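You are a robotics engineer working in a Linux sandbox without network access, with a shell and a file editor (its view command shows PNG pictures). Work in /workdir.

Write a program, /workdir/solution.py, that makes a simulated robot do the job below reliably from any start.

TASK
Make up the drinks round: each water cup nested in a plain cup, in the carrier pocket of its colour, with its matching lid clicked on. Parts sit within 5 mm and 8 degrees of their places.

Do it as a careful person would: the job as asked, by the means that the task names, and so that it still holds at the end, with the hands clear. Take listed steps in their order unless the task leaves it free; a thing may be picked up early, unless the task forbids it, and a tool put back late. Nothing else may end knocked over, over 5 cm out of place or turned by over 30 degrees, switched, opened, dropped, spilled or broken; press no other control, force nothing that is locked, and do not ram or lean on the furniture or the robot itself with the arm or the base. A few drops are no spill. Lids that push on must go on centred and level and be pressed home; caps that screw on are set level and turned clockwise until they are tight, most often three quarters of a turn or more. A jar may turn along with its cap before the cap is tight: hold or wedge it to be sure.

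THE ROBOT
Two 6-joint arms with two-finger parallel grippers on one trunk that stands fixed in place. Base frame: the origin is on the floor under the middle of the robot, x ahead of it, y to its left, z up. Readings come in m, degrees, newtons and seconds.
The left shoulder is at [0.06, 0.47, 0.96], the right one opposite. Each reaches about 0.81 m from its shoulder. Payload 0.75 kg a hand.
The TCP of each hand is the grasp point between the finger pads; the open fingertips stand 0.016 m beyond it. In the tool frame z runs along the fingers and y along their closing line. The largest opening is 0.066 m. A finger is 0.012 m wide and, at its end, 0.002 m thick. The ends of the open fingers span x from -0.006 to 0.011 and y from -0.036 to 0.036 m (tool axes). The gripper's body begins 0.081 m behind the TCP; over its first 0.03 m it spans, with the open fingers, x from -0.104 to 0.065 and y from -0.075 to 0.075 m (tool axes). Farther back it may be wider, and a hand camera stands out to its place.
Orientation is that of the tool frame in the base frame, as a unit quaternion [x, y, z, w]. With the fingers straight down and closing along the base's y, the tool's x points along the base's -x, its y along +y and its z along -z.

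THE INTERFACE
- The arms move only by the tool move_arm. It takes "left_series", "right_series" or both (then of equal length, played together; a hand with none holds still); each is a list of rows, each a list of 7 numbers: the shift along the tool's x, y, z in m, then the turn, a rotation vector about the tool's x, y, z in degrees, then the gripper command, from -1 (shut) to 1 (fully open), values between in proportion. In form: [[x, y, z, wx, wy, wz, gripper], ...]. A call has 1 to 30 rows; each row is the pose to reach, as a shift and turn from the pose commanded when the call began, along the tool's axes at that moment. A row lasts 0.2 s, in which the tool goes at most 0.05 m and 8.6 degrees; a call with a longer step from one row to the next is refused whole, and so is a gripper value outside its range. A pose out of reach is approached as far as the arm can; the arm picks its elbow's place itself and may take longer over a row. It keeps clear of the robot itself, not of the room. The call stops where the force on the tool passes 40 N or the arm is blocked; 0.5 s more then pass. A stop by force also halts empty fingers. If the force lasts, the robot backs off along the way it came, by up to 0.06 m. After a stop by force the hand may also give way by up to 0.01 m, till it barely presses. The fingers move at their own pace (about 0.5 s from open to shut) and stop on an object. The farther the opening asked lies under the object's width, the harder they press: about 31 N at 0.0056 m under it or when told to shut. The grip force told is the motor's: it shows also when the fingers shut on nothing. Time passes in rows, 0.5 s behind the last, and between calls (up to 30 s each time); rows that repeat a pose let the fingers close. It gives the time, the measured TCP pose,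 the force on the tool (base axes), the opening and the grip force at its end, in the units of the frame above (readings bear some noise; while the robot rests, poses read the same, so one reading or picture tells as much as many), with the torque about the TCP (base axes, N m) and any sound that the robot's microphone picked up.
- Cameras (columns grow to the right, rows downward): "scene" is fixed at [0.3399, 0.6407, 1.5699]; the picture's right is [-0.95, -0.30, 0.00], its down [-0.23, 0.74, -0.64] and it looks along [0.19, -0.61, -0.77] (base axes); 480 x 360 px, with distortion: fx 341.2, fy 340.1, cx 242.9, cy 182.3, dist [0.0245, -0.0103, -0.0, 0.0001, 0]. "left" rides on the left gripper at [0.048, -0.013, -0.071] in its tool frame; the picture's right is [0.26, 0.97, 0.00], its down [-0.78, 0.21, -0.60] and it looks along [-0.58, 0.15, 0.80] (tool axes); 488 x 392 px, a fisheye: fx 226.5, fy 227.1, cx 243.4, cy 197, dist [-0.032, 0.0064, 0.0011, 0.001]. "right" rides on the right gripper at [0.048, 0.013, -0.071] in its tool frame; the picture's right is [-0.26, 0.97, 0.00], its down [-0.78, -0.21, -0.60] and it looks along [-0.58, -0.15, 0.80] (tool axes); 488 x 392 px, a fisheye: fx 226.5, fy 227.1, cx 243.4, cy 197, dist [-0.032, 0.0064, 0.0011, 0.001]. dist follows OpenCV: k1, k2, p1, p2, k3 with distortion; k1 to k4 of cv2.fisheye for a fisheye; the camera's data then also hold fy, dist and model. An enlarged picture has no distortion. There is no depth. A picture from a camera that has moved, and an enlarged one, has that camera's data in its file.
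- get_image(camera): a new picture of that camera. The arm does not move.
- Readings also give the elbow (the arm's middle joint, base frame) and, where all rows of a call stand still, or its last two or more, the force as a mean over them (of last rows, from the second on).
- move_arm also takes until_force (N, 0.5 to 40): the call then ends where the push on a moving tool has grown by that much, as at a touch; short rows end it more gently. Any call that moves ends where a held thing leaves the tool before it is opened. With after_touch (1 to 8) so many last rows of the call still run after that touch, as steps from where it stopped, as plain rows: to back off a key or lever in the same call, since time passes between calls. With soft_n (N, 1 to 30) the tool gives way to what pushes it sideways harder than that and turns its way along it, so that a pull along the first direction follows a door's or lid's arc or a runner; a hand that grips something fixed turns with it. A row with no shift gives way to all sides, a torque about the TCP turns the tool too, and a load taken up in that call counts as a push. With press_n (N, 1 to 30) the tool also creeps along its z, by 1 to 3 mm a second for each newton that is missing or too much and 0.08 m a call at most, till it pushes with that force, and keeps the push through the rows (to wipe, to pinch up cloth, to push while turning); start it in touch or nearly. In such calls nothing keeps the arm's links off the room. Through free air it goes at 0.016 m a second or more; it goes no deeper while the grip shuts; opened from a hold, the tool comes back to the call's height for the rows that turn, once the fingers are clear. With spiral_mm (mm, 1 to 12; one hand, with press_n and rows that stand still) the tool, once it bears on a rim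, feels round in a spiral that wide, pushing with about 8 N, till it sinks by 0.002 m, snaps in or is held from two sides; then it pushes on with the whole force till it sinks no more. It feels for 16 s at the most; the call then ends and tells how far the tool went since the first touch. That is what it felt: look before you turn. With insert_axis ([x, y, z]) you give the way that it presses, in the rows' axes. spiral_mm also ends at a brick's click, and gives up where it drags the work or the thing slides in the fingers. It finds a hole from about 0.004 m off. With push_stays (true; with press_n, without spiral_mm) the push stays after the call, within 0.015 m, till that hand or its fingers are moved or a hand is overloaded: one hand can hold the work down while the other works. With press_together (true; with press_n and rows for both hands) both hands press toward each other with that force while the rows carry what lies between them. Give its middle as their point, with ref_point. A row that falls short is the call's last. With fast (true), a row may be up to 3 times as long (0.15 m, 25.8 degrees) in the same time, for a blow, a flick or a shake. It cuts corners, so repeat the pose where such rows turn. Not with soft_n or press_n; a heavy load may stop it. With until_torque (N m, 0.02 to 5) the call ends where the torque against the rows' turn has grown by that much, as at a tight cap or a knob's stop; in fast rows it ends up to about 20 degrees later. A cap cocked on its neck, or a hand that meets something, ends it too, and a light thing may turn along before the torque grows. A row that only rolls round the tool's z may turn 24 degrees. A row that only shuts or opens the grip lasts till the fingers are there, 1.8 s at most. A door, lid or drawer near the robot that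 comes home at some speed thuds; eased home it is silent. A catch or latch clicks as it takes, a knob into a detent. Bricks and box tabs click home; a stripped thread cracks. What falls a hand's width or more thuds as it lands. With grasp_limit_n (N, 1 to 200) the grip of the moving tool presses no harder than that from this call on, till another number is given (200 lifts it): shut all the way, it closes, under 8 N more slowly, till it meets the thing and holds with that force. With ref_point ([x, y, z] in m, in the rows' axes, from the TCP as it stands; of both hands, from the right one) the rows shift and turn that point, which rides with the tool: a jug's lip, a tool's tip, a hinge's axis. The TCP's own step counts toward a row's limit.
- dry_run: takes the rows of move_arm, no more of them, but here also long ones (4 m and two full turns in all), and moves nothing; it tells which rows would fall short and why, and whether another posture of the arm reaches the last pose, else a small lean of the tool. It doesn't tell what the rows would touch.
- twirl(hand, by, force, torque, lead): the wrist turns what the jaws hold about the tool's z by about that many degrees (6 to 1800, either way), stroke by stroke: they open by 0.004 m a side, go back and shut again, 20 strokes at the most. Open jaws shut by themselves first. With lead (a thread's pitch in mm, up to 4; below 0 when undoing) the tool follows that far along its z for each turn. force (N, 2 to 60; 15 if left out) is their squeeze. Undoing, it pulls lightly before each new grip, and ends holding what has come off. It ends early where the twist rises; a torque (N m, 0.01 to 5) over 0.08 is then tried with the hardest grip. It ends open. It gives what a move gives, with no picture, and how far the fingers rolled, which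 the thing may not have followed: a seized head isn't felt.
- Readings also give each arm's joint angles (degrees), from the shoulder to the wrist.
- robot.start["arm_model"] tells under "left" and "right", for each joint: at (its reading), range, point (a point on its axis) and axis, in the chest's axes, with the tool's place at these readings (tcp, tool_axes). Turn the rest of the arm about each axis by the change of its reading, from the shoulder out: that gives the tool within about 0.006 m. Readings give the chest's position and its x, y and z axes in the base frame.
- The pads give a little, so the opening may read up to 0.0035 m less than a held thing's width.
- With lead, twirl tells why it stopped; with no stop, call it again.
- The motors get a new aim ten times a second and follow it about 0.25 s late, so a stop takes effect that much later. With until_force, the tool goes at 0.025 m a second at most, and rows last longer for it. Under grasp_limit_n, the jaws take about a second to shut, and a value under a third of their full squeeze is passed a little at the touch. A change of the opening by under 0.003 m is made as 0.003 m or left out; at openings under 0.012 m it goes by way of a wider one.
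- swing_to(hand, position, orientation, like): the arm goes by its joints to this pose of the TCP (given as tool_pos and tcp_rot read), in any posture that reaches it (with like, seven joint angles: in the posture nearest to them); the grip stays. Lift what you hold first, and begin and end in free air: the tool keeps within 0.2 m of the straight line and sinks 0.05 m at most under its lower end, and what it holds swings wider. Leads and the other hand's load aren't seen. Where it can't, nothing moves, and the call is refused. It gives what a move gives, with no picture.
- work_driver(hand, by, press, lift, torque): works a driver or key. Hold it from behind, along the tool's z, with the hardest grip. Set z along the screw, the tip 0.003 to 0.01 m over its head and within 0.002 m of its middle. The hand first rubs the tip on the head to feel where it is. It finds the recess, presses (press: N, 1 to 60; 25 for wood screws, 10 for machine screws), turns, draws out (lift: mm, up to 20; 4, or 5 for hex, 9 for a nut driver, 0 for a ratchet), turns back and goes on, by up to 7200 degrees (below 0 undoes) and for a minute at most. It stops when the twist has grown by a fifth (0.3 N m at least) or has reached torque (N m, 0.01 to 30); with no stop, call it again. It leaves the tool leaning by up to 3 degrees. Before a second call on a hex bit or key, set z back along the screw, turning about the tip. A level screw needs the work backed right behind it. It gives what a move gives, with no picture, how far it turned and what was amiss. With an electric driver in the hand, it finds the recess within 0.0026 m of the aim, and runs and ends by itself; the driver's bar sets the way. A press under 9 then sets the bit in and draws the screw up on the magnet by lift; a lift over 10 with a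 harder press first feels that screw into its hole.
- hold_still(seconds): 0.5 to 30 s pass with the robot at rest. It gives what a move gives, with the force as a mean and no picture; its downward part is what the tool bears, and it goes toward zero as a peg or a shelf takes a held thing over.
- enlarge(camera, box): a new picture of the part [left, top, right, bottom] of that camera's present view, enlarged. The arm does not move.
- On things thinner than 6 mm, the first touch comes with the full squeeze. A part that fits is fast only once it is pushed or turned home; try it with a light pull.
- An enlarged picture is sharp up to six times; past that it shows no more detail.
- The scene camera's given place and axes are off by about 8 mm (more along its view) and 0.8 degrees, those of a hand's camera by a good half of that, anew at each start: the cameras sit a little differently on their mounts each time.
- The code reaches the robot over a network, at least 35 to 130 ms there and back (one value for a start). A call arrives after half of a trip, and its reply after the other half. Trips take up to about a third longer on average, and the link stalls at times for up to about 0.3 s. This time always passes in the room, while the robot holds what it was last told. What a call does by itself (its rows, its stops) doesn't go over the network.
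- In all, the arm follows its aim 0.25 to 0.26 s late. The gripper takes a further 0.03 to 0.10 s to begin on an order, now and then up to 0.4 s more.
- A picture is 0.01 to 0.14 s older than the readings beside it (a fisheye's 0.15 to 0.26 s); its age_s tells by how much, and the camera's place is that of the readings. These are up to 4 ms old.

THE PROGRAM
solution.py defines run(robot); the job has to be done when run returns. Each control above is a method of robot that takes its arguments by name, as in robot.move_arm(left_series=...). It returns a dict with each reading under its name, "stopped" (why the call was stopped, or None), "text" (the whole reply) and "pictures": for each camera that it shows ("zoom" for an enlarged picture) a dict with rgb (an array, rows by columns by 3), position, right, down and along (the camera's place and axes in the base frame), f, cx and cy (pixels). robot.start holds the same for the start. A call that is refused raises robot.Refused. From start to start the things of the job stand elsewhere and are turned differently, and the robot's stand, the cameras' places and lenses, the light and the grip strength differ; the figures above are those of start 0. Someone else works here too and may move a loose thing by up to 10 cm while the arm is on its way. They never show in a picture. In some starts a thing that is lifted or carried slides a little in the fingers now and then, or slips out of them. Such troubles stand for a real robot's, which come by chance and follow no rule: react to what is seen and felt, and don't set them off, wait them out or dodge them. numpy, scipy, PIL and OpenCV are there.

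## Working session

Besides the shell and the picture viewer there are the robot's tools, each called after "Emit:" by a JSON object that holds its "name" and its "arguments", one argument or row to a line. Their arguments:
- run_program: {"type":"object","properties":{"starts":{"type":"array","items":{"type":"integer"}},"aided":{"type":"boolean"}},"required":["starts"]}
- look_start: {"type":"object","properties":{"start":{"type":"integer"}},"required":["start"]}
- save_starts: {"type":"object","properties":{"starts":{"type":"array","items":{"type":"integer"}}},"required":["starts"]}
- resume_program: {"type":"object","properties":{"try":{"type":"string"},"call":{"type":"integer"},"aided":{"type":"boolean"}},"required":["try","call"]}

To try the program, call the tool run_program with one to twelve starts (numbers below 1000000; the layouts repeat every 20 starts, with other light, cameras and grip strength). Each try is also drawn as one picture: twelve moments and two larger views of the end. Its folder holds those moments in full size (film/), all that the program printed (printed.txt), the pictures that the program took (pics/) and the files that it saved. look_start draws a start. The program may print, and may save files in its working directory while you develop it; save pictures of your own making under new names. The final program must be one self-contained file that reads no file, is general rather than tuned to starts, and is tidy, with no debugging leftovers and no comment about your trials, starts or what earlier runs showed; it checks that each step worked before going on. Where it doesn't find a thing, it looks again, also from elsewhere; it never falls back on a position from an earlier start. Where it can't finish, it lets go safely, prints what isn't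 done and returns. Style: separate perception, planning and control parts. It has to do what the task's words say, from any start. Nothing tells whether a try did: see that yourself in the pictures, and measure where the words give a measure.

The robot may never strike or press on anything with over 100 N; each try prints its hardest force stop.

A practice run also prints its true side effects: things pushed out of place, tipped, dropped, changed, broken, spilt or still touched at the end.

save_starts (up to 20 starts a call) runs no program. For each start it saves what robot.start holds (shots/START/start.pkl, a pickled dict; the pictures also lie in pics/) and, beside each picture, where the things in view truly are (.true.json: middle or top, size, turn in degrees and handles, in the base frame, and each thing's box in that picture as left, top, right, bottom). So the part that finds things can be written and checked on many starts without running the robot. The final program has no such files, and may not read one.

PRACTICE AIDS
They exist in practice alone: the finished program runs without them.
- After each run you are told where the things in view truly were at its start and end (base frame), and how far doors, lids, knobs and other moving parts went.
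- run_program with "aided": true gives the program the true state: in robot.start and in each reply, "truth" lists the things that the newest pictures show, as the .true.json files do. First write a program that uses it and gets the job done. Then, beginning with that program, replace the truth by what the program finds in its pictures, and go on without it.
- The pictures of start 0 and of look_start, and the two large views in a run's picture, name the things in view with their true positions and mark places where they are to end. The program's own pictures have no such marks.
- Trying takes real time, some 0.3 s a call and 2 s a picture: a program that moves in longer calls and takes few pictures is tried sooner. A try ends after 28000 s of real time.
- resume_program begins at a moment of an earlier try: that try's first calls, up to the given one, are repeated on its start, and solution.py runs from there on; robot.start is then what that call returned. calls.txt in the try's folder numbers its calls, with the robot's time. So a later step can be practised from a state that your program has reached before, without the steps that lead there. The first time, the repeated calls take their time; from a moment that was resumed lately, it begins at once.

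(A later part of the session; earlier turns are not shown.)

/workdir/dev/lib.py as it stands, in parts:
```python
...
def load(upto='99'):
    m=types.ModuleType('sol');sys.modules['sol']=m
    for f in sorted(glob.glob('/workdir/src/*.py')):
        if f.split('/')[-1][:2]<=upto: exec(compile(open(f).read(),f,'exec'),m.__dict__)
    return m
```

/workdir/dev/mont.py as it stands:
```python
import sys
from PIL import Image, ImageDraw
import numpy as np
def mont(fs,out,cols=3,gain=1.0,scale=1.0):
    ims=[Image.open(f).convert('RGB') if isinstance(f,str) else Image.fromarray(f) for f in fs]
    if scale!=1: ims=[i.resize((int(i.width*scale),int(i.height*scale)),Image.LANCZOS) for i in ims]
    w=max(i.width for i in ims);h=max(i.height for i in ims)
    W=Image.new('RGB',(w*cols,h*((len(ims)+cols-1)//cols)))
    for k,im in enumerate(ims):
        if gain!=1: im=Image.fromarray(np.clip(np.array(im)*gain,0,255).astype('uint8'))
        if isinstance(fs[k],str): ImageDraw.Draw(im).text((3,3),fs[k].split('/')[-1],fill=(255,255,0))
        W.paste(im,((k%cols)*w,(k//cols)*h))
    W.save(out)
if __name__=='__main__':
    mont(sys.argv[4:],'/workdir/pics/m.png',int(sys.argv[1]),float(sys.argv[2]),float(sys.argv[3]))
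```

```bash
cd /workdir; cat src/20_scene.py; cat dev/lib.py dev/draw.py dev/p1.py
```

```text
class Body:
    """Where one hand and its camera truly are, given the joint readings and their learnt errors."""

    # Standard deviations: joint offsets, shoulder place, tool offset, and play that comes and goes.
    PLAY = np.r_[[0.001] * 3, [0.2 * DEG] * 3]
    SPREAD = np.r_[np.array([0.7, 0.7, 0.7, 2.0, 1.5, 3.0]) * DEG, [0.002] * 3,
                   [0.0015] * 3, [0.3 * DEG] * 3, PLAY]

    def __init__(self, chain, slot):
        self.chain, self.slot = chain, slot
        self.errors = np.zeros(len(self.SPREAD))
        self.mount = None  # the camera in the tool frame
        self.last_view = None

    def tool(self, q):
        """The true pose of the tool, and how it depends on the errors."""
        pose, jacobian, _ = self.chain.forward(q + self.errors[:6])
        by_errors = np.hstack([jacobian, np.eye(6)[:, :3], np.kron(np.eye(2), pose.R), np.eye(6)])
        return pose.moved(by_errors[:, 6:] @ self.errors[6:]), by_errors


class Scene:
    """The map: the things' poses and both arms' errors, kept by one Kalman filter."""

    RANGE = 0.42  # farther things are too small in a picture to be trusted
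    ON_TRAY = np.r_[0.004, 0.004, 0.0002, 0.1 * DEG, 0.1 * DEG, 2 * DEG]
    IN_CARRIER = np.r_[0.002, 0.002, 0.002, 2 * DEG, 2 * DEG, 2 * DEG]
    WANDER = np.r_[0.0002, 0.0002, 0.00005, 0.03 * DEG, 0.03 * DEG, 0.1 * DEG]

    def __init__(self, chains):
        size = len(Body.SPREAD)
        self.bodies = {hand: Body(chains[hand], slice(i * size, (i + 1) * size))
                       for i, hand in enumerate(HANDS)}
        self.covariance = np.diag(np.tile(Body.SPREAD, 2) ** 2)
        self.things = []
        self.carrier = None
        self.carrier_lost = False
        self.stacks = [[] for _ in CORNERS]  # what sits in each pocket, from the bottom up
        self.footing = []  # places where parts have stood, which are therefore on the tray

    # ---- book-keeping

    @property
    def stacked(self):
        return [thing for stack in self.stacks for thing in stack]

    def loose(self, kind=None, colour=None):
        return [thing for thing in self.things
                if thing is not self.carrier and thing not in self.stacked
                and kind in (None, thing.kind) and colour in (None, thing.colour)]

    def missing(self):
        """The names of the parts whose place is not known."""
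        wanted = ["plain cup"] * 4 + [f"{c} {part}" for c in COLOURS for part in ("water cup", "lid")]
        for name in map(str, self.things):
            if name in wanted:
                wanted.remove(name)
        if not self.carrier or self.carrier_lost or set(self.carrier.colour) != set(COLOURS):
            wanted.append("carrier")
        return wanted

    def add(self, thing, spread):
        size = len(self.covariance)
        self.covariance = np.pad(self.covariance, (0, 6))
        thing.slot = slice(size, size + 6)
        self.covariance[thing.slot, thing.slot] = np.diag(np.asarray(spread) ** 2)
        self.things.append(thing)

    def remove(self, thing):
        keep = np.delete(np.arange(len(self.covariance)), thing.slot)
        self.covariance = self.covariance[np.ix_(keep, keep)]
        for later in self.things[self.things.index(thing) + 1:]:
            later.slot = slice(later.slot.start - 6, later.slot.stop - 6)
        self.things.remove(thing)
        for stack in self.stacks:
            if thing in stack:
                stack.remove(thing)

    def loosen(self, thing, spread):
        self.covariance[thing.slot, thing.slot] += np.diag(np.asarray(spread) ** 2)

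    def loosen_carrier(self, shift):
        """Allow for the carrier having slid about by `shift`, with all that is in it."""
        motions = np.zeros((len(self.covariance), 3))
        for thing in [self.carrier] + self.stacked:
            motions[thing.slot, :2] = np.eye(6)[:, :2] * shift
            motions[thing.slot, 2] = np.r_[np.cross(UP, thing.pose.p - self.carrier.pose.p), UP] * shift * 8
        self.covariance += motions @ motions.T

    def seat(self, pocket, layer):
        """The pose in which that layer of a pocket's stack belongs."""
        if layer == 0:
            return self.carrier.pose @ Pose(POCKET_OFFSET * CORNERS[pocket] + SEAT_HEIGHTS[0] * UP)
        below = self.stacks[pocket][layer - 1].pose
        front = (self.carrier.pose.R @ sum(CORNERS[self.carrier.colour.index(colour)]
                                           for colour in ("green", "yellow"))) @ below.R
        return below @ Pose(SEAT_HEIGHTS[layer] * UP, turn(UP * bearing(front)))

    # ---- the filter

    def _apply(self, step, body, q, picture):
        for other in self.bodies.values():
            other.errors = other.errors + step[other.slot]
        for thing in self.things:
            thing.pose = thing.pose.moved(step[thing.slot])
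        picture.pose = body.tool(q)[0] @ body.mount

    def _update(self, body, q, picture, measure, reaches):
        """Fit everything at once to what `measure(reach)` finds for each thing in the picture."""
        prior, so_far = np.linalg.inv(self.covariance), np.zeros(len(self.covariance))
        for reach in reaches:
            tool, by_errors = body.tool(q)
            blocks, offsets, weights = [np.zeros((0, len(prior)))], [[]], [[]]
            for thing, edges in measure(reach):
                block = np.zeros((len(edges.points), len(prior)))
                block[:, thing.slot] = edges.jacobian(thing.pose.p)
                block[:, body.slot] = -edges.jacobian(tool.p) @ by_errors
                blocks.append(block)
                offsets.append(edges.offsets)
                weights.append(edges.weights)
            step, information = robust_step(np.vstack(blocks), np.concatenate(offsets),
                                            np.concatenate(weights), prior, so_far, reach)
            self._apply(step, body, q, picture)
            so_far += step
        return so_far, information

    def begin(self, body, q, picture, opening):
        """Prepare for a new picture, taken at the joint readings `q`."""
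        tool = body.tool(q)[0]
        travel = np.linalg.norm(tool.p - body.last_view) if body.last_view is not None else 1.0
        kept = 0.9 * math.exp(-travel / 0.15)
        play = slice(body.slot.stop - 6, body.slot.stop)
        body.errors[-6:] *= kept
        self.covariance[play] *= kept
        self.covariance[:, play] *= kept
        self.covariance[play, play] += np.diag((1 - kept ** 2) * Body.PLAY ** 2)
        for thing in self.things:
            self.loosen(thing, self.WANDER)
        body.last_view, tool = tool.p, body.tool(q)[0]
        picture.pose = tool @ body.mount
        picture.mask_fingers(tool, opening)

    def track(self, body, q, picture, held=()):
        """Refine the map by the picture.  Returns the things that are not where they were."""
        gone = [self.carrier] + self.stacked if self.carrier_lost else []
        known = len(gone)

        def measure(reach):
            for thing in self.things:
                if thing not in gone and np.linalg.norm(thing.top - picture.pose.p) < self.RANGE:
                    outline = visible_outline(picture, thing, [*self.things, *held])
                    if len(outline.rows):
                        yield thing, Edges(picture, outline, reach)

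        for thing in self.things:
            thing.match = None
        while True:
            so_far, information = self._update(body, q, picture, measure, (9, 7, 5, 4, 3, 3))
            for thing, edges in list(measure(3)):
                thing.match = edges.match(20)
            doubted = [thing for thing in self.things if thing not in gone
                       and thing.match is not None and thing.match < REFUTED]
            if not doubted:
                self.covariance = np.linalg.inv(information)
                return gone[known:]
            self._apply(-so_far, body, q, picture)
            gone += doubted + [t for t in self.stacked if self.carrier in doubted and t not in doubted]

    def forget(self, gone):
        if self.carrier in gone:
            self.carrier_lost = True
        for thing in gone:
            if thing in self.loose():
                self.remove(thing)

    def discover(self, body, q, picture, held=()):
        """Search the picture for parts that the map lacks, and line it up with those it has."""
        calibrated = np.trace(self.covariance[body.slot, body.slot][:6, :6]) < (2.5 * DEG) ** 2
        known = [t for t in self.things if not (self.carrier_lost and t not in self.loose())]
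        sightings = list(held) + (known if calibrated else [])
        first, spread = len(sightings), np.r_[0.01, 0.01, 0.005, 2 * DEG, 2 * DEG, 5 * DEG]
        if calibrated:
            spread[2:5] /= 4

        def accept(candidates):
            for thing in candidates:
                apart = all(np.linalg.norm((thing.pose.p - other.pose.p)[:2]) > 0.05
                            for other in sightings if other not in held)
                if apart and fit_thing(picture, thing, spread, sightings) > CONFIRMED + 0.1:
                    sightings.append(thing)

        if not calibrated or not self.carrier or self.carrier_lost:
            accept(self._carriers(picture, sightings, spread))
        if self.carrier_lost and len(sightings) > first:
            self._carrier_found(sightings.pop())
            sightings += [self.carrier] + self.stacked
            first = len(sightings)
        if not self.carrier_lost:
            accept(cup_candidates(picture, sightings))
        wanted = [c for c in COLOURS if not calibrated or f"{c} lid" in self.missing()]
        accept(lid_candidates(picture, sightings, wanted) if wanted else [])
        pairs = [(self._identify(seen, calibrated), seen) for seen in sightings[first:]]
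        if pairs:
            self._update(body, q, picture, lambda reach: (
                (thing, Sighting(picture, thing, pixel)) for thing, pixel in pixels),
                (pixels := [(t, picture.pixels(s.top)) for t, s in pairs]) and (40, 10, 4))

    def _carriers(self, picture, others, spread):
        for carrier in carrier_candidates(picture, others):
            fit_thing(picture, carrier, spread, others)
            read_colour(picture, carrier, others)
            if sum(colour is not None for colour in carrier.colour) >= 2:
                yield carrier
                if carrier in others:
                    return

    def _carrier_found(self, seen):
        """Carry the lost carrier, with all that is in it, over to where it has been seen."""
        corner = next(i for i, colour in enumerate(seen.colour) if colour)
        quarters = corner - self.carrier.colour.index(seen.colour[corner])
        pose = Pose([*seen.pose.p[:2], TRAY_Z], turn(UP * (bearing(seen.pose.R[:, 0]) + quarters * math.pi / 2)))
        change = pose @ self.carrier.pose.inverse()
        for thing in [self.carrier] + self.stacked:
            thing.pose = change @ thing.pose
        self.carrier_lost = False
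        self.loosen_carrier(0.004)

    def _identify(self, seen, calibrated):
        for thing in self.things:
            if thing.kind == seen.kind and np.linalg.norm((thing.top - seen.top)[:2]) < 0.045:
                return thing
        thing = Thing(seen.kind, seen.colour,
                      Pose([*seen.pose.p[:2], TRAY_Z], turn(UP * bearing(seen.pose.R[:, 0]))))
        self.add(thing, self.ON_TRAY * [5, 5, 1, 1, 1, 2])
        if thing.kind == "carrier":
            self.carrier = thing
        return thing

    def read_details(self, picture, held=()):
        for thing in self.things:
            if thing.match is not None and thing.match > CONFIRMED:
                read = read_sip_hole if thing.kind == "lid" else read_colour
                read(picture, thing, [*self.things, *held])


class Sighting(Edges):
    """The pixel at which the middle of a thing's top was found, as a measurement."""

    def __init__(self, picture, thing, pixel):
        self.points = np.array([thing.top, thing.top])
        self.offsets, self.weights = pixel - picture.pixels(thing.top), np.full(2, 30.0)
        self.slopes = picture.slopes(self.points, np.eye(2))


import sys,glob,pickle,json,time
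sys.path.insert(0,'/workdir/dev')
from mont import mont
import types
def load(upto='99'):
    m=types.ModuleType('sol');sys.modules['sol']=m
    for f in sorted(glob.glob('/workdir/src/*.py')):
        if f.split('/')[-1][:2]<=upto: exec(compile(open(f).read(),f,'exec'),m.__dict__)
    return m
def dbg_draw(picture,things,sc=2):
    im=np.clip(picture.rgb*1.1,0,255);im[~picture.clear]*=.6
    im=cv2.resize(im.astype('uint8'),None,fx=sc,fy=sc,interpolation=cv2.INTER_CUBIC)
    for t in things:
        o=visible_outline(picture,t,things)
        if not len(o.rows): continue
        e=Edges(picture,o,3)
        for u,d,f in zip(picture.pixels(e.points),e.offsets,e.found):
            cv2.circle(im,tuple(np.rint((u*sc+(sc-1)/2)*16).astype(int).tolist()),18,(255,0,255) if not f else (0,255,255) if abs(d)<1.2 else (255,60,0),-1,cv2.LINE_AA,4)
        u=picture.pixels(t.top)*sc
        cv2.putText(im,'%s %s'%(t.colour[0] if isinstance(t.colour,str) else '?','-' if t.match is None else '%.2f'%t.match),(int(u[0])-25,int(u[1])),0,.55,(0,0,0),3)
        cv2.putText(im,'%s %s'%(t.colour[0] if isinstance(t.colour,str) else '?','-' if t.match is None else '%.2f'%t.match),(int(u[0])-25,int(u[1])),0,.55,(255,255,0),1)
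    return im
from lib import *
S=load('20');exec(open('/workdir/dev/draw.py').read(),S.__dict__);globals().update({k:v for k,v in S.__dict__.items() if k[:2]!='__'})
np.set_printoptions(precision=1,suppress=True,linewidth=200)
def readq(ch,r,h):
    return ch.joints_at(Pose(r[h+'_tool_pos'],Rotation.from_quat(r[h+'_tcp_rot']).as_matrix()),np.radians(r[h+'_joint angles'])[ch.used])
def errs(sc,T):
    out=[]
    for t in sc.things:
        nm={'lid':'cup lid','carrier':'cup carrier'}.get(t.kind,'cup')
        c=[x for x in T if x['name'].endswith(nm)];x=min(c,key=lambda x:np.linalg.norm(x['centre'][:2]-t.pose.p[:2]))
        out.append('%s:%.0f'%(''.join(w[0] for w in str(t).split()),1000*np.linalg.norm(x['centre'][:2]-t.pose.p[:2]))+('/%d'%(wrap(bearing(t.pose.R[:,0])-(x['yaw']-90)*DEG)/DEG) if t.kind=='lid' else ''))
    return ' '.join(out)
ims=[]
for s in (0,5,10):
    log=pickle.load(open(f'/workdir/runs/005_start{s}/log.pkl','rb'));st=log[0]
    ch={h:Chain(st,h) for h in HANDS};sc=Scene(ch);T=st['truth'];shots=[]
    for r in log[1:]:
        if 'left_tool_pos' in r: last=r
        elif r['tag']['tag'] not in('fingers','joint','park') and 'zoom' not in r['pictures']: shots.append((r,last))
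    shots.sort(key=lambda x:x[0]['tag']['tag']!='survey')
    for r,last in shots:
        t0=time.time();h=r['tag']['h'];b=sc.bodies[h];q=readq(ch[h],last,h);pic=Picture(r['pictures'][h]);first=b.mount is None
        if first:
            tool=Pose(last[h+'_tool_pos'],Rotation.from_quat(last[h+'_tcp_rot']).as_matrix())
            b.mount,m=fit_mount(pic,tool.inverse()@pic.pose,last[h+'_opening']);print('mount',b.mount.p*1000,m)
        sc.begin(b,q,pic,last[h+'_opening']);p0=b.tool(q)[0];gone=[]
        if not first: gone=sc.track(b,q,pic);sc.forget(gone)
        if first or sc.missing(): sc.discover(b,q,pic);g2=sc.track(b,q,pic);sc.forget(g2);gone+=g2
        sc.read_details(pic);d=p0.twist_to(b.tool(q)[0])
        ms=[t.match for t in sc.things if t.match is not None]
        if r['tag']['tag']=='survey' or gone or s==0: print(s,h[0],r['tag']['tag'],'%.1fs'%(time.time()-t0),d[:3]*1000,d[3:]/DEG,'gone',[str(g) for g in gone],len(sc.missing()),'min %.2f'%min(ms+[1]),errs(sc,T) if r['tag']['tag']=='survey' else '')
        if s==0: ims.append(dbg_draw(pic,sc.things))
    print(errs(sc,T))
mont([ims[i] for i in(0,1,2,3,7,14)],'/workdir/pics/m.png',3,1,.62)
```

View /workdir/start0/pics/000_scene.png

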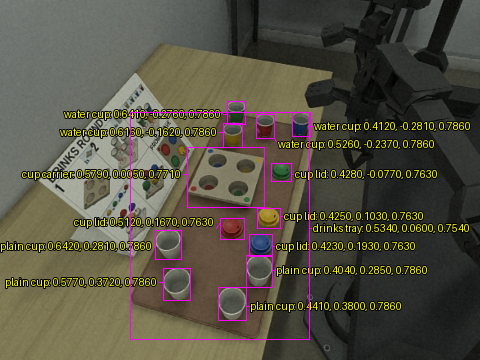

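View /workdir/pics/m.png

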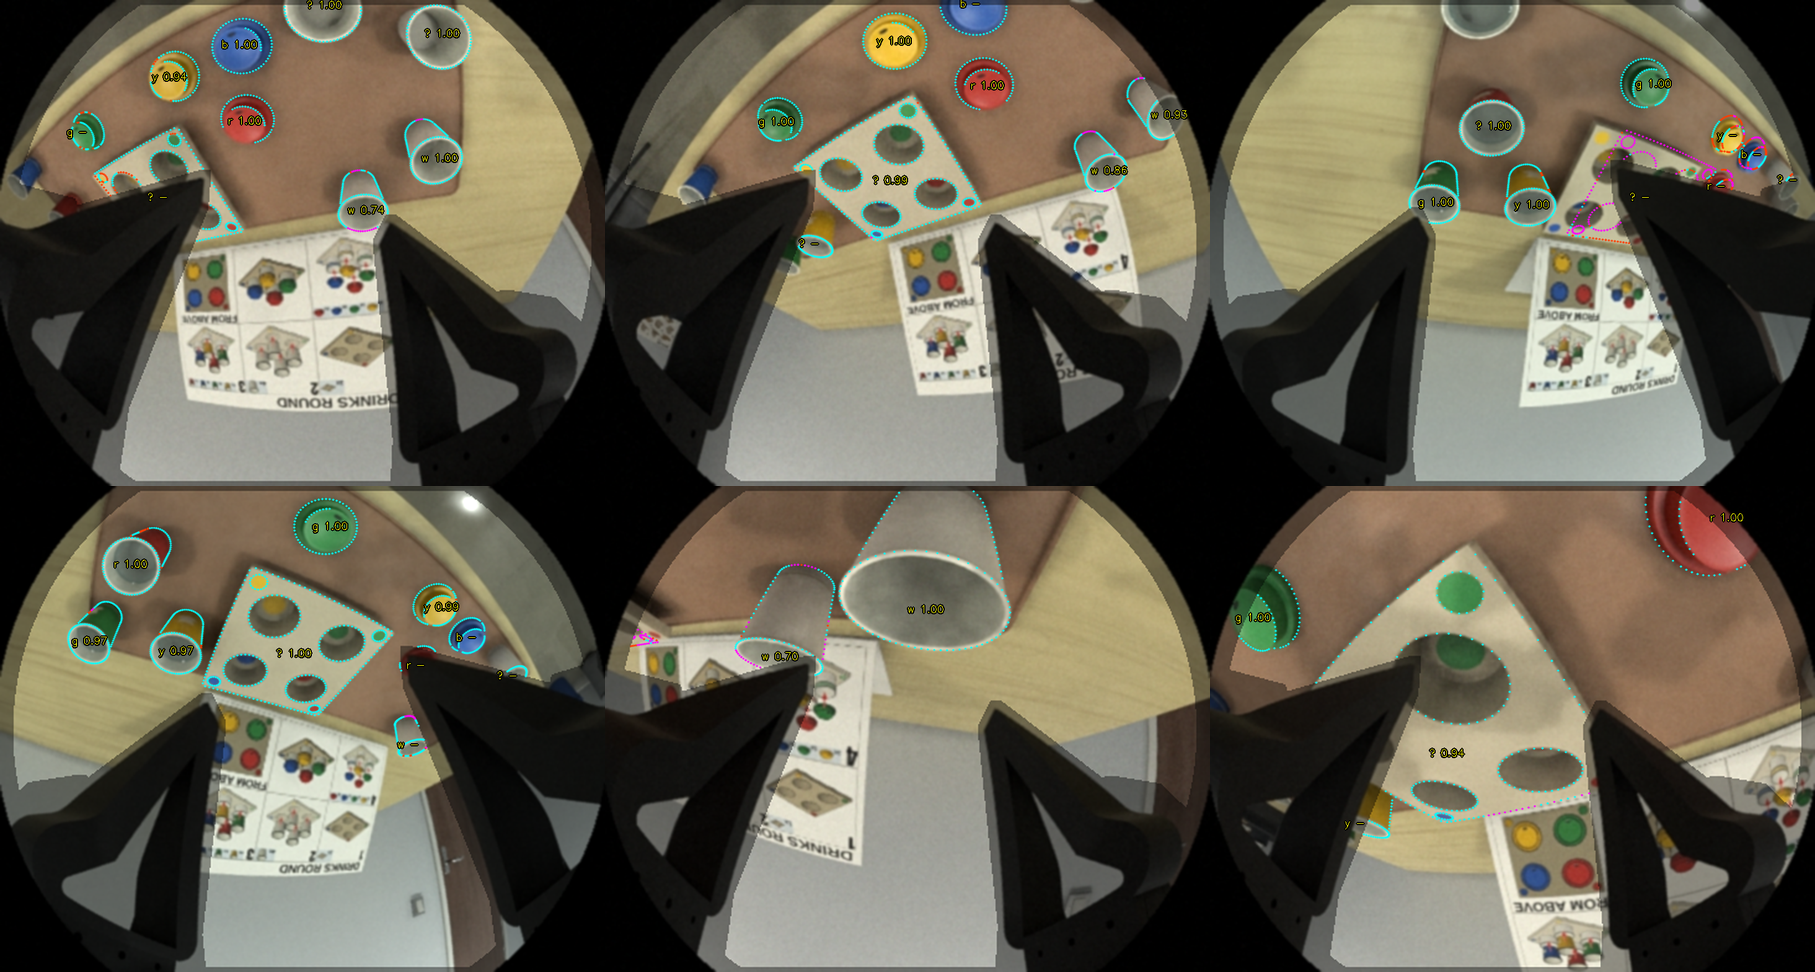

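```bash
cd /workdir; cat solution.py; cat dev/mont.py; ls runs/005_start0 runs/005_start0/film; head -c 1500 runs/005_start0/calls.txt; python3 - <<'E'
import pickle
log=pickle.load(open('runs/005_start0/log.pkl','rb'))
print(log[0].keys()); print(log[0]['truth'][:3])
for r in log[1:4]: print({k:v for k,v in r.items() if k not in('pictures','truth')})
E
```

```text
import numpy as np, math
from scipy.spatial.transform import Rotation as Rot
def rotv(v):
    v=np.asarray(v,float);a=np.linalg.norm(v)
    if a<1e-12: return np.eye(3)
    k=v/a;K=np.array([[0,-k[2],k[1]],[k[2],0,-k[0]],[-k[1],k[0],0]])
    return np.eye(3)+math.sin(a)*K+(1-math.cos(a))*K@K
def logr(R): return Rot.from_matrix(R).as_rotvec()
def tool_rot(az,tilt):
    return rotv([0,0,az])@rotv([0,-tilt,0])@np.diag([-1.,1,-1])
class Kin:
    USED=[0,1,3,4,5,6]
    def __init__(s,start,h):
        m=start['arm_model'][h];o=np.array(start['chest position'])
        s.q0=np.radians(m['at'])[s.USED];s.rng=np.radians(m['range'])[s.USED]
        s.pt=np.array(m['point'])[s.USED]+o;ax=np.array(m['axis'])[s.USED];s.ax=ax/np.linalg.norm(ax,axis=1)[:,None]
        s.p0=np.array(m['tcp'])+o;s.R0=Rot.from_matrix(np.array(m['tool_axes']).T).as_matrix()
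        s.shoulder=s.pt[1]
    def fk(s,q,jac=False):
        R=np.eye(3);t=np.zeros(3);A=[];P=[]
        for j in range(6):
            A.append(R@s.ax[j]);P.append(R@s.pt[j]+t)
            Q=rotv(s.ax[j]*(q[j]-s.q0[j]));t=t+R@(s.pt[j]-Q@s.pt[j]);R=R@Q
        p=R@s.p0+t;Rt=R@s.R0
        if not jac: return p,Rt
        A=np.array(A);return p,Rt,np.vstack([np.cross(A,p-np.array(P)).T,A.T])
    def ik(s,p,R,q):
        q=np.array(q,float)
        for i in range(60):
            a,B,J=s.fk(q,True);e=np.r_[p-a,logr(R@B.T)]
            W=np.array([1,1,1,.2,.2,.2]);J=J*W[:,None];e=e*W
            if np.linalg.norm(e)<1e-6: break
            d=np.linalg.solve(J.T@J+1e-6*np.eye(6),J.T@e);q+=d*min(1,.3/np.abs(d).max())
        return q,np.linalg.norm(e)
import pickle
LOG=[]
def keep(tag,r):
    d=dict(r);d['tag']=tag;LOG.append(d);return r
def dump(): pickle.dump(LOG,open('log.pkl','wb'))
np.set_printoptions(precision=2,suppress=True,linewidth=200)
class X:
    def __init__(s,robot,h):
        s.robot=robot;s.h=h;s.r=robot.start;s.g=1.0;s.k=Kin(robot.start,h)
        s.p=np.array(s.r[h+'_tool_pos']);s.R=tool_rot(0,0)
        s.swing(s.p+[0,0.03 if h=='left' else -0.03,0.0],s.R)
    def swing(s,p,R):
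        s.r=s.robot.swing_to(hand=s.h,position=[float(v) for v in p],orientation=[float(v) for v in Rot.from_matrix(R).as_quat()],like=s.r[s.h+'_joint angles'])
        s.p=np.array(p);s.R=R;s.note('swing')
    def read(s):
        return np.array(s.r[s.h+'_tool_pos']),Rot.from_quat(s.r[s.h+'_tcp_rot']).as_matrix()
    def q(s): return np.radians(s.r[s.h+'_joint angles'])[Kin.USED]
    def radial(s,p,tilt,daz=0):
        d=np.array(p)-s.k.shoulder;return tool_rot(math.atan2(d[1],d[0])+np.radians(daz),np.radians(tilt))
    def note(s,tag):
        pm,Rm=s.read();qc,e=s.k.ik(s.p,s.R,s.q());s.qc=qc
        keep(dict(h=s.h,p=s.p.copy(),R=s.R.copy(),qc=qc,tag=tag),s.r)
        print(s.h[0],tag,'t',s.r['time_s'],'p',s.p*1000,'e',(pm-s.p)*1000,'q',np.degrees(s.q()),'dq',np.degrees(s.q()-qc),'F',s.r[s.h+'_ft_force'],'op',s.r[s.h+'_opening'],s.r[s.h+'_finger_force'],s.r['stopped'],[k for k in s.r if 'reach' in k or 'sound' in k])
    def go(s,p,R=None,g=None,step=0.03,hold=0,tag='',**kw):
        R=s.R if R is None else R
        g=s.g if g is None else g
        d=s.R.T@(np.array(p)-s.p); w=np.degrees(logr(s.R.T@R))
        n=max(1,math.ceil(max(np.linalg.norm(d)/step,np.linalg.norm(w)/6)))
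        rows=[list(d*k/n)+list(w*k/n)+[g] for k in range(1,n+1)]
        rows+= [rows[-1]]*hold
        s.r=s.robot.move_arm(**{s.h+'_series':[[float(v) for v in r] for r in rows]},**kw)
        s.p=np.array(p,float);s.R=R;s.g=g
        s.note(tag)
        return s.r
    def pic(s,tag='',cam=None):
        return keep(dict(h=s.h,tag=tag),s.robot.get_image(camera=cam or s.h))
    def zoom(s,box,tag='',cam=None):
        return keep(dict(h=s.h,tag=tag),s.robot.enlarge(camera=cam or s.h,box=box))
def truth(robot,name):
    return [np.array(t['centre']) for t in robot.start['truth'] if t['name']==name]
def run(robot):
    keep(dict(tag='start'),robot.start)
    A={h:X(robot,h) for h in('left','right')}
    car=truth(robot,'cup carrier')[0];lids=truth(robot,'cup lid')
    for h,sg in(('left',1),('right',-1)):
        p=[0.30,sg*0.38,1.05];A[h].go(p,A[h].radial(p,10),tag='park')
    def near_tilt(a,p,extra=0):
        for t in range(0,55,3):
            q,e=a.k.ik(p,a.radial(p,t),np.radians([40,20,100,0,40,0]))
            if e<1e-4 and q[2]>np.radians(38): return max(t,extra)
        return None
    for h,sg,name in(('left',1,'plain cup'),('right',-1,'water cup')):
        a=A[h];a.pic('park')
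        for p,t in(([car[0]-.12,car[1]+sg*.25,1.02],15),([car[0]-.14,car[1]+sg*.12,1.02],20)):
            a.go(p,a.radial(p,t),hold=2,tag='survey');a.pic('survey')
        for c,t in zip(truth(robot,name),(0,45,20,33)):
            p=np.array([c[0],c[1],0.90]);t=near_tilt(a,p,t)
            a.go(p,a.radial(p,t),hold=2,tag='hover');a.pic('hover')
            a.go(p-[0,0,.035],hold=2,tag='low');a.pic('low')
            a.go(p)
        p=np.array([car[0]+.045,car[1]+sg*.045,0.90]);t=near_tilt(a,p)
        if t is None: p[0]-=.02;t=50
        a.go(p,a.radial(p,t),hold=2,tag='carrier');a.pic('carrier')
        if h=='left':
            for j in range(6):
                q0=a.qc.copy()
                for dq in (.4,.8,1.2,1.6,1.2,.8,.4,0,-.4,-.8,-1.2,-1.6,-1.2,-.8,-.4,0):
                    q=q0.copy();q[j]+=np.radians(dq)*(0.8 if j<3 else 1.5)
                    a.go(*a.k.fk(q),tag='j%d'%j)
                    if abs(dq)==1.6: a.pic('joint')
        a.go(p-[0,0,.04],hold=2,tag='carrier low');a.pic('carrier low')
        p=np.array([car[0]-.045,car[1]+sg*.045,0.87]);t=near_tilt(a,p)
        a.go(p,a.radial(p,t),hold=2,tag='carrier');a.pic('carrier');a.zoom([120,30,370,280],'carrier')
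        l=sorted(lids,key=lambda c:-sg*c[1])
        for c,t in((l[0],10),(l[1],45)):
            p=np.array([c[0],c[1],0.88]);t=near_tilt(a,p,t)
            a.go(p,a.radial(p,t),hold=2,tag='lid');a.pic('lid');a.zoom([170,60,320,210],'lid')
        for g in(0.5,0,-.5,-1,1):
            a.go(a.p,g=g,hold=3,tag='fingers');a.pic('fingers')
        p=[0.30,sg*0.38,1.05];a.go(a.p+[0,0,.08]);a.go(p,a.radial(p,10),tag='park')
    dump()
import sys
from PIL import Image, ImageDraw
import numpy as np
def mont(fs,out,cols=3,gain=1.0,scale=1.0):
    ims=[Image.open(f).convert('RGB') if isinstance(f,str) else Image.fromarray(f) for f in fs]
    if scale!=1: ims=[i.resize((int(i.width*scale),int(i.height*scale)),Image.LANCZOS) for i in ims]
    w=max(i.width for i in ims);h=max(i.height for i in ims)
    W=Image.new('RGB',(w*cols,h*((len(ims)+cols-1)//cols)))
    for k,im in enumerate(ims):
        if gain!=1: im=Image.fromarray(np.clip(np.array(im)*gain,0,255).astype('uint8'))
        if isinstance(fs[k],str): ImageDraw.Draw(im).text((3,3),fs[k].split('/')[-1],fill=(255,255,0))
        W.paste(im,((k%cols)*w,(k//cols)*h))
    W.save(out)
if __name__=='__main__':
    mont(sys.argv[4:],'/workdir/pics/m.png',int(sys.argv[1]),float(sys.argv[2]),float(sys.argv[3]))
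runs/005_start0:
calls.txt
film
film.png
log.pkl
pics
printed.txt
solution.py

runs/005_start0/film:
00_0s.png
01_14s.png
02_34s.png
03_45s.png
04_61s.png
05_72s.png
06_88s.png
07_100s.png
08_118s.png
09_133s.png
10_160s.png
11_178s.png
1 0.9 s swing_to
2 1.9 s swing_to
3 4.0 s move_arm
4 6.4 s move_arm
5 6.5 s get_image
6 8.8 s move_arm
7 8.9 s get_image
8 10.9 s move_arm
9 10.9 s get_image
10 13.9 s move_arm
11 14.0 s get_image
12 15.3 s move_arm
13 15.4 s get_image
14 16.4 s move_arm
15 18.6 s move_arm
16 18.6 s get_image
17 20.0 s move_arm
18 20.0 s get_image
19 21.0 s move_arm
20 23.4 s move_arm
21 23.4 s get_image
22 24.8 s move_arm
23 24.9 s get_image
24 25.9 s move_arm
25 27.6 s move_arm
26 27.7 s get_image
27 29.1 s move_arm
28 29.1 s get_image
29 30.1 s move_arm
30 33.8 s move_arm
31 33.8 s get_image
32 34.6 s move_arm
33 35.4 s move_arm
34 36.2 s move_arm
35 36.9 s move_arm
36 37.0 s get_image
37 37.8 s move_arm
38 38.5 s move_arm
39 39.3 s move_arm
40 40.1 s move_arm
41 40.8 s move_arm
42 41.7 s move_arm
43 42.5 s move_arm
44 43.2 s move_arm
45 43.3 s get_image
46 44.1 s move_arm
47 44.8 s move_arm
48 45.6 s move_arm
49 46.4 s move_arm
50 47.1 s move_arm
51 47.9 s move_arm
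52 48.7 s move_arm
53 49.5 s move_arm
54 49.5 s get_image
55 50.3 s move_arm
56 51.0 s move_arm
57 51.8 s move_arm
58 52.6 s move_arm
59 53.4 s move_arm
60 54.1 s move_arm
61 54.9 s move_arm
62 55.7 s move_arm
63 55.7 s get_image
64 56.5 s move_arm
65 57.3 s move_arm
66 58.0 s move_arm
67 58.8 s move_arm
68 59.8 s move_arm
69 60.5 s move_arm
70 61.3 s move_arm
71 62.1 s move_arm
72 62.1 s get_image
73 62.9 s move_arm
74 63.7 s move_arm
75 64.5 s move_arm
76 65.2 s move_arm
77 66.0 s move_arm
78 66.8 s move_arm
79 67.5 s move_ardict_keys(['stopped', 'text', 'time_s', 'left_tool_pos', 'left_tcp_rot', 'left_ft_force', 'left_wrist_torque', 'left_opening', 'left_finger_force', 'left_joint angles', 'left_elbow', 'right_tool_pos', 'right_tcp_rot', 'right_ft_force', 'right_wrist_torque', 'right_opening', 'right_finger_force', 'right_joint angles', 'right_elbow', 'chest position', 'chest axes', 'truth', 'pictures', 'arm_model', 'tag'])
[{'name': 'cup carrier', 'centre': [0.579, 0.005, 0.771], 'size': [0.188, 0.188, 0.032], 'yaw': -87.0, 'tilt': 0, 'foot_top_z': [0.755, 0.787]}, {'name': 'plain cup', 'centre': [0.642, 0.281, 0.786], 'size': [0.061, 0.061, 0.062], 'yaw': -171.0, 'tilt': 0, 'foot_top_z': [0.755, 0.817]}, {'name': 'water cup', 'centre': [0.526, -0.237, 0.786], 'size': [0.061, 0.061, 0.062], 'yaw': 39.0, 'tilt': 0, 'foot_top_z': [0.755, 0.817]}]
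{'stopped': None, 'text': 'time_s: 0.9\nleft_tool_pos: [0.2658, 0.1457, 1.0753]\nleft_tcp_rot: [0.0, 1.0, 0.015, -0.01]\nleft_ft_force: [7.0, -11.3, 5.6]\nleft_wrist_torque: [0.29, 0.1, 0.01]\nleft_opening: 0.066\nleft_finger_force: 0.0\nleft_joint angles: [57.6, 6.3, 0.0, 79.2, 0.0, 96.6, 57.5]\nleft_elbow: [0.109, 0.3921, 1.2522]\nright_tool_pos: [0.2708, -0.1041, 1.0888]\nright_tcp_rot: [-0.001, 1.0, -0.004, -0.003]\nright_ft_force: [4.6, 5.3, 4.7]\nright_wrist_torque: [-0.23, 0.07, -0.01]\nright_opening: 0.066\nright_finger_force: 0.1\nright_joint angles: [60.0, 13.7, 0.0, 66.5, 0.1, 100.4, 59.9]\nright_elbow: [0.1241, -0.3581, 1.2369]\nchest position: [-0.0002, -0.0, 0.96]\nchest axes: [[1.0, 0.0, 0.0], [0.0, 1.0, 0.0], [0.0, 0.0, 1.0]]', 'time_s': 0.9, 'left_tool_pos': [0.2658, 0.1457, 1.0753], 'left_tcp_rot': [0.0, 1.0, 0.015, -0.01], 'left_ft_force': [7.0, -11.3, 5.6], 'left_wrist_torque': [0.29, 0.1, 0.01], 'left_opening': 0.066, 'left_finger_force': 0.0, 'left_joint angles': [57.6, 6.3, 0.0, 79.2, 0.0, 96.6, 57.5], 'left_elbow': [0.109, 0.3921, 1.2522], 'right_tool_pos': [0.2708, -0.1041, 1.0888], 'right_tcp_rot': [-0.001, 1.0, -0.004, -0.003], 'right_ft_force': [4.6, 5.3, 4.7], 'right_wrist_torque': [-0.23, 0.07, -0.01], 'right_opening': 0.066, 'right_finger_force': 0.1, 'right_joint angles': [60.0, 13.7, 0.0, 66.5, 0.1, 100.4, 59.9], 'right_elbow': [0.1241, -0.3581, 1.2369], 'chest position': [-0.0002, -0.0, 0.96], 'chest axes': [[1.0, 0.0, 0.0], [0.0, 1.0, 0.0], [0.0, 0.0, 1.0]], 'tag': {'h': 'left', 'p': array([0.2642, 0.1496, 1.0879]), 'R': array([[-1.,  0.,  0.],
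       [ 0.,  1.,  0.],
       [ 0.,  0., -1.]]), 'qc': array([1.00287347e+00, 7.51274232e-02, 1.38580409e+00, 6.67400778e-04,
       1.68114811e+00, 1.00209255e+00]), 'tag': 'swing'}}
{'stopped': None, 'text': 'time_s: 1.9\nleft_tool_pos: [0.2657, 0.1462, 1.075]\nleft_tcp_rot: [0.0, 1.0, 0.015, -0.01]\nleft_ft_force: [5.9, -11.1, 5.8]\nleft_wrist_torque: [0.31, 0.06, -0.02]\nleft_opening: 0.066\nleft_finger_force: 0.0\nleft_joint angles: [57.5, 6.2, 0.0, 79.4, 0.1, 96.5, 57.5]\nleft_elbow: [0.109, 0.393, 1.2521]\nright_tool_pos: [0.2718, -0.13, 1.0756]\nright_tcp_rot: [-0.001, 1.0, -0.014, -0.01]\nright_ft_force: [7.5, 12.6, 7.0]\nright_wrist_torque: [-0.21, 0.07, -0.02]\nright_opening: 0.066\nright_finger_force: 0.1\nright_joint angles: [58.1, 9.6, 0.0, 74.8, 0.1, 97.6, 57.9]\nright_elbow: [0.1182, -0.378, 1.246]\nchest position: [-0.0002, -0.0, 0.96]\nchest axes: [[1.0, 0.0, 0.0], [0.0, 1.0, 0.0], [0.0, 0.0, 1.0]]', 'time_s': 1.9, 'left_tool_pos': [0.2657, 0.1462, 1.075], 'left_tcp_rot': [0.0, 1.0, 0.015, -0.01], 'left_ft_force': [5.9, -11.1, 5.8], 'left_wrist_torque': [0.31, 0.06, -0.02], 'left_opening': 0.066, 'left_finger_force': 0.0, 'left_joint angles': [57.5, 6.2, 0.0, 79.4, 0.1, 96.5, 57.5], 'left_elbow': [0.109, 0.393, 1.2521], 'right_tool_pos': [0.2718, -0.13, 1.0756], 'right_tcp_rot': [-0.001, 1.0, -0.014, -0.01], 'right_ft_force': [7.5, 12.6, 7.0], 'right_wrist_torque': [-0.21, 0.07, -0.02], 'right_opening': 0.066, 'right_finger_force': 0.1, 'right_joint angles': [58.1, 9.6, 0.0, 74.8, 0.1, 97.6, 57.9], 'right_elbow': [0.1182, -0.378, 1.246], 'chest position': [-0.0002, -0.0, 0.96], 'chest axes': [[1.0, 0.0, 0.0], [0.0, 1.0, 0.0], [0.0, 0.0, 1.0]], 'tag': {'h': 'right', 'p': array([ 0.2707, -0.1344,  1.0889]), 'R': array([[-1.,  0.,  0.],
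       [ 0.,  1.,  0.],
       [ 0.,  0., -1.]]), 'qc': array([1.00955207e+00, 1.33748819e-01, 1.30565198e+00, 6.77395539e-04,
       1.70255682e+00, 1.00879520e+00]), 'tag': 'swing'}}
{'stopped': None, 'text': "time_s: 4.0\nleft_tool_pos: [0.2984, 0.3763, 1.0423]\nleft_tcp_rot: [0.178, 0.981, -0.011, 0.074]\nleft_ft_force: [6.3, -4.0, 3.7]\nleft_wrist_torque: [0.11, 0.25, 0.0]\nleft_opening: 0.066\nleft_finger_force: 0.0\nleft_joint angles: [21.8, -25.1, 0.0, 118.4, -0.5, 78.1, 1.2]\nleft_elbow: [-0.0079, 0.4972, 1.2567]\nright_tool_pos: [0.2719, -0.1307, 1.0752]\nright_tcp_rot: [-0.001, 1.0, -0.014, -0.01]\nright_ft_force: [5.3, 10.4, 4.1]\nright_wrist_torque: [-0.18, 0.07, -0.03]\nright_opening: 0.066\nright_finger_force: 0.0\nright_joint angles: [58.0, 9.5, 0.0, 75.0, 0.1, 97.5, 57.8]\nright_elbow: [0.1172, -0.378, 1.2461]\nleft joints allow a turn about the tool's z of: [170.0, -170.0]\nchest position: [-0.0002, -0.0, 0.96]\nchest axes: [[1.0, 0.0, 0.0], [0.0, 1.0, 0.0], [0.0, 0.0, 1.0]]", 'time_s': 4.0, 'left_tool_pos': [0.2984, 0.3763, 1.0423], 'left_tcp_rot': [0.178, 0.981, -0.011, 0.074], 'left_ft_force': [6.3, -4.0, 3.7], 'left_wrist_torque': [0.11, 0.25, 0.0], 'left_opening': 0.066, 'left_finger_force': 0.0, 'left_joint angles': [21.8, -25.1, 0.0, 118.4, -0.5, 78.1, 1.2], 'left_elbow': [-0.0079, 0.4972, 1.2567], 'right_tool_pos': [0.2719, -0.1307, 1.0752], 'right_tcp_rot': [-0.001, 1.0, -0.014, -0.01], 'right_ft_force': [5.3, 10.4, 4.1], 'right_wrist_torque': [-0.18, 0.07, -0.03], 'right_opening': 0.066, 'right_finger_force': 0.0, 'right_joint angles': [58.0, 9.5, 0.0, 75.0, 0.1, 97.5, 57.8], 'right_elbow': [0.1172, -0.378, 1.2461], "left joints allow a turn about the tool's z of": [170.0, -170.0], 'chest position': [-0.0002, -0.0, 0.96], 'chest axes': [[1.0,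 0.0, 0.0], [0.0, 1.0, 0.0], [0.0, 0.0, 1.0]], 'tag': {'h': 'left', 'p': array([0.3 , 0.38, 1.05]), 'R': array([[-0.92219887,  0.35086709,  0.16260854],
       [ 0.34553663,  0.93642527, -0.06092743],
       [-0.17364818,  0.        , -0.98480775]]), 'qc': array([ 3.58671079e-01, -4.53739125e-01,  2.05477170e+00, -3.93304035e-05,
        1.36688755e+00, -6.78293611e-04]), 'tag': 'park'}}
```

```bash
cd /workdir; rm -f dev/fing.pkl dev/fing2.pkl dev/res0.pkl dev/res1.pkl; df -h . | tail -1; ls runs/005_start0/pics | head -5; python3 - <<'E'
import pickle,numpy as np
log=pickle.load(open('runs/005_start0/log.pkl','rb'))
for r in log[5:7]:
    if r.get('pictures'): print({k:v for k,v in r['pictures']['left'].items() if k!='rgb'}); print([k for k in r], r['text'][:300])
print(log[0]['arm_model']['left'])
print([t for t in log[0]['truth'] if 'tray' in t['name']])
E
which flake8 pyflakes pycodestyle; python3 -V
```

```text
/dev/vda        252G  1.6G   80G   2% /
000_left.json
000_left.png
000_right.json
000_right.png
000_scene.json
{'position': array([0.2396, 0.3863, 1.1038]), 'right': array([ 0.1023,  0.9941, -0.0345]), 'down': array([ 0.7062, -0.0481,  0.7064]), 'along': array([ 0.7006, -0.0967, -0.707 ]), 'f': 226.5, 'cx': 243.4, 'cy': 197.0, 'fy': 227.1, 'dist': array([-0.032 ,  0.0064,  0.0011,  0.001 ]), 'model': 'fisheye', 'age_s': 0.223}
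['stopped', 'text', 'taken', 'truth', 'pictures', 'tag'] taken
{'at': [59.74, 10.09, 0.0, 71.76, 0.04, 98.88, 59.66], 'range': [[-175.0, 175.0], [-104.0, 70.0], [0.0, 0.0], [2.0, 178.0], [-175.0, 175.0], [-105.0, 126.0], [-175.0, 175.0]], 'point': [[0.06, 0.47, -0.048], [0.06, 0.47, 0.0], [0.06, 0.47, 0.0], [0.116, 0.374, 0.2849], [0.2158, 0.203, 0.3133], [0.2657, 0.1175, 0.3275], [0.265, 0.1186, 0.2228]], 'axis': [[0.0, 0.0, -1.0], [0.8637, 0.504, 0.0], [0.0, 0.0, 0.0], [0.8637, 0.504, 0.0], [-0.4989, 0.855, -0.1419], [0.8638, 0.5039, -0.0007], [0.007, -0.0106, 0.9999]], 'slides': [False, False, False, False, False, False, False], 'tcp': [0.2644, 0.1196, 0.1278], 'tool_axes': [[-1.0, 0.0006, 0.0062], [0.0007, 0.9999, 0.0106], [-0.0062, 0.0106, -0.9999]]}
[{'name': 'drinks tray', 'centre': [0.534, 0.06, 0.754], 'size': [0.74, 0.32, 0.008], 'yaw': -89.0, 'tilt': 0, 'foot_top_z': [0.75, 0.758]}]
Python 3.13.15which: no flake8 in (/usr/local/sbin:/usr/local/bin:/usr/sbin:/usr/bin:/sbin:/bin)
which: no pyflakes in (/usr/local/sbin:/usr/local/bin:/usr/sbin:/usr/bin:/sbin:/bin)
which: no pycodestyle in (/usr/local/sbin:/usr/local/bin:/usr/sbin:/usr/bin:/sbin:/bin)
```

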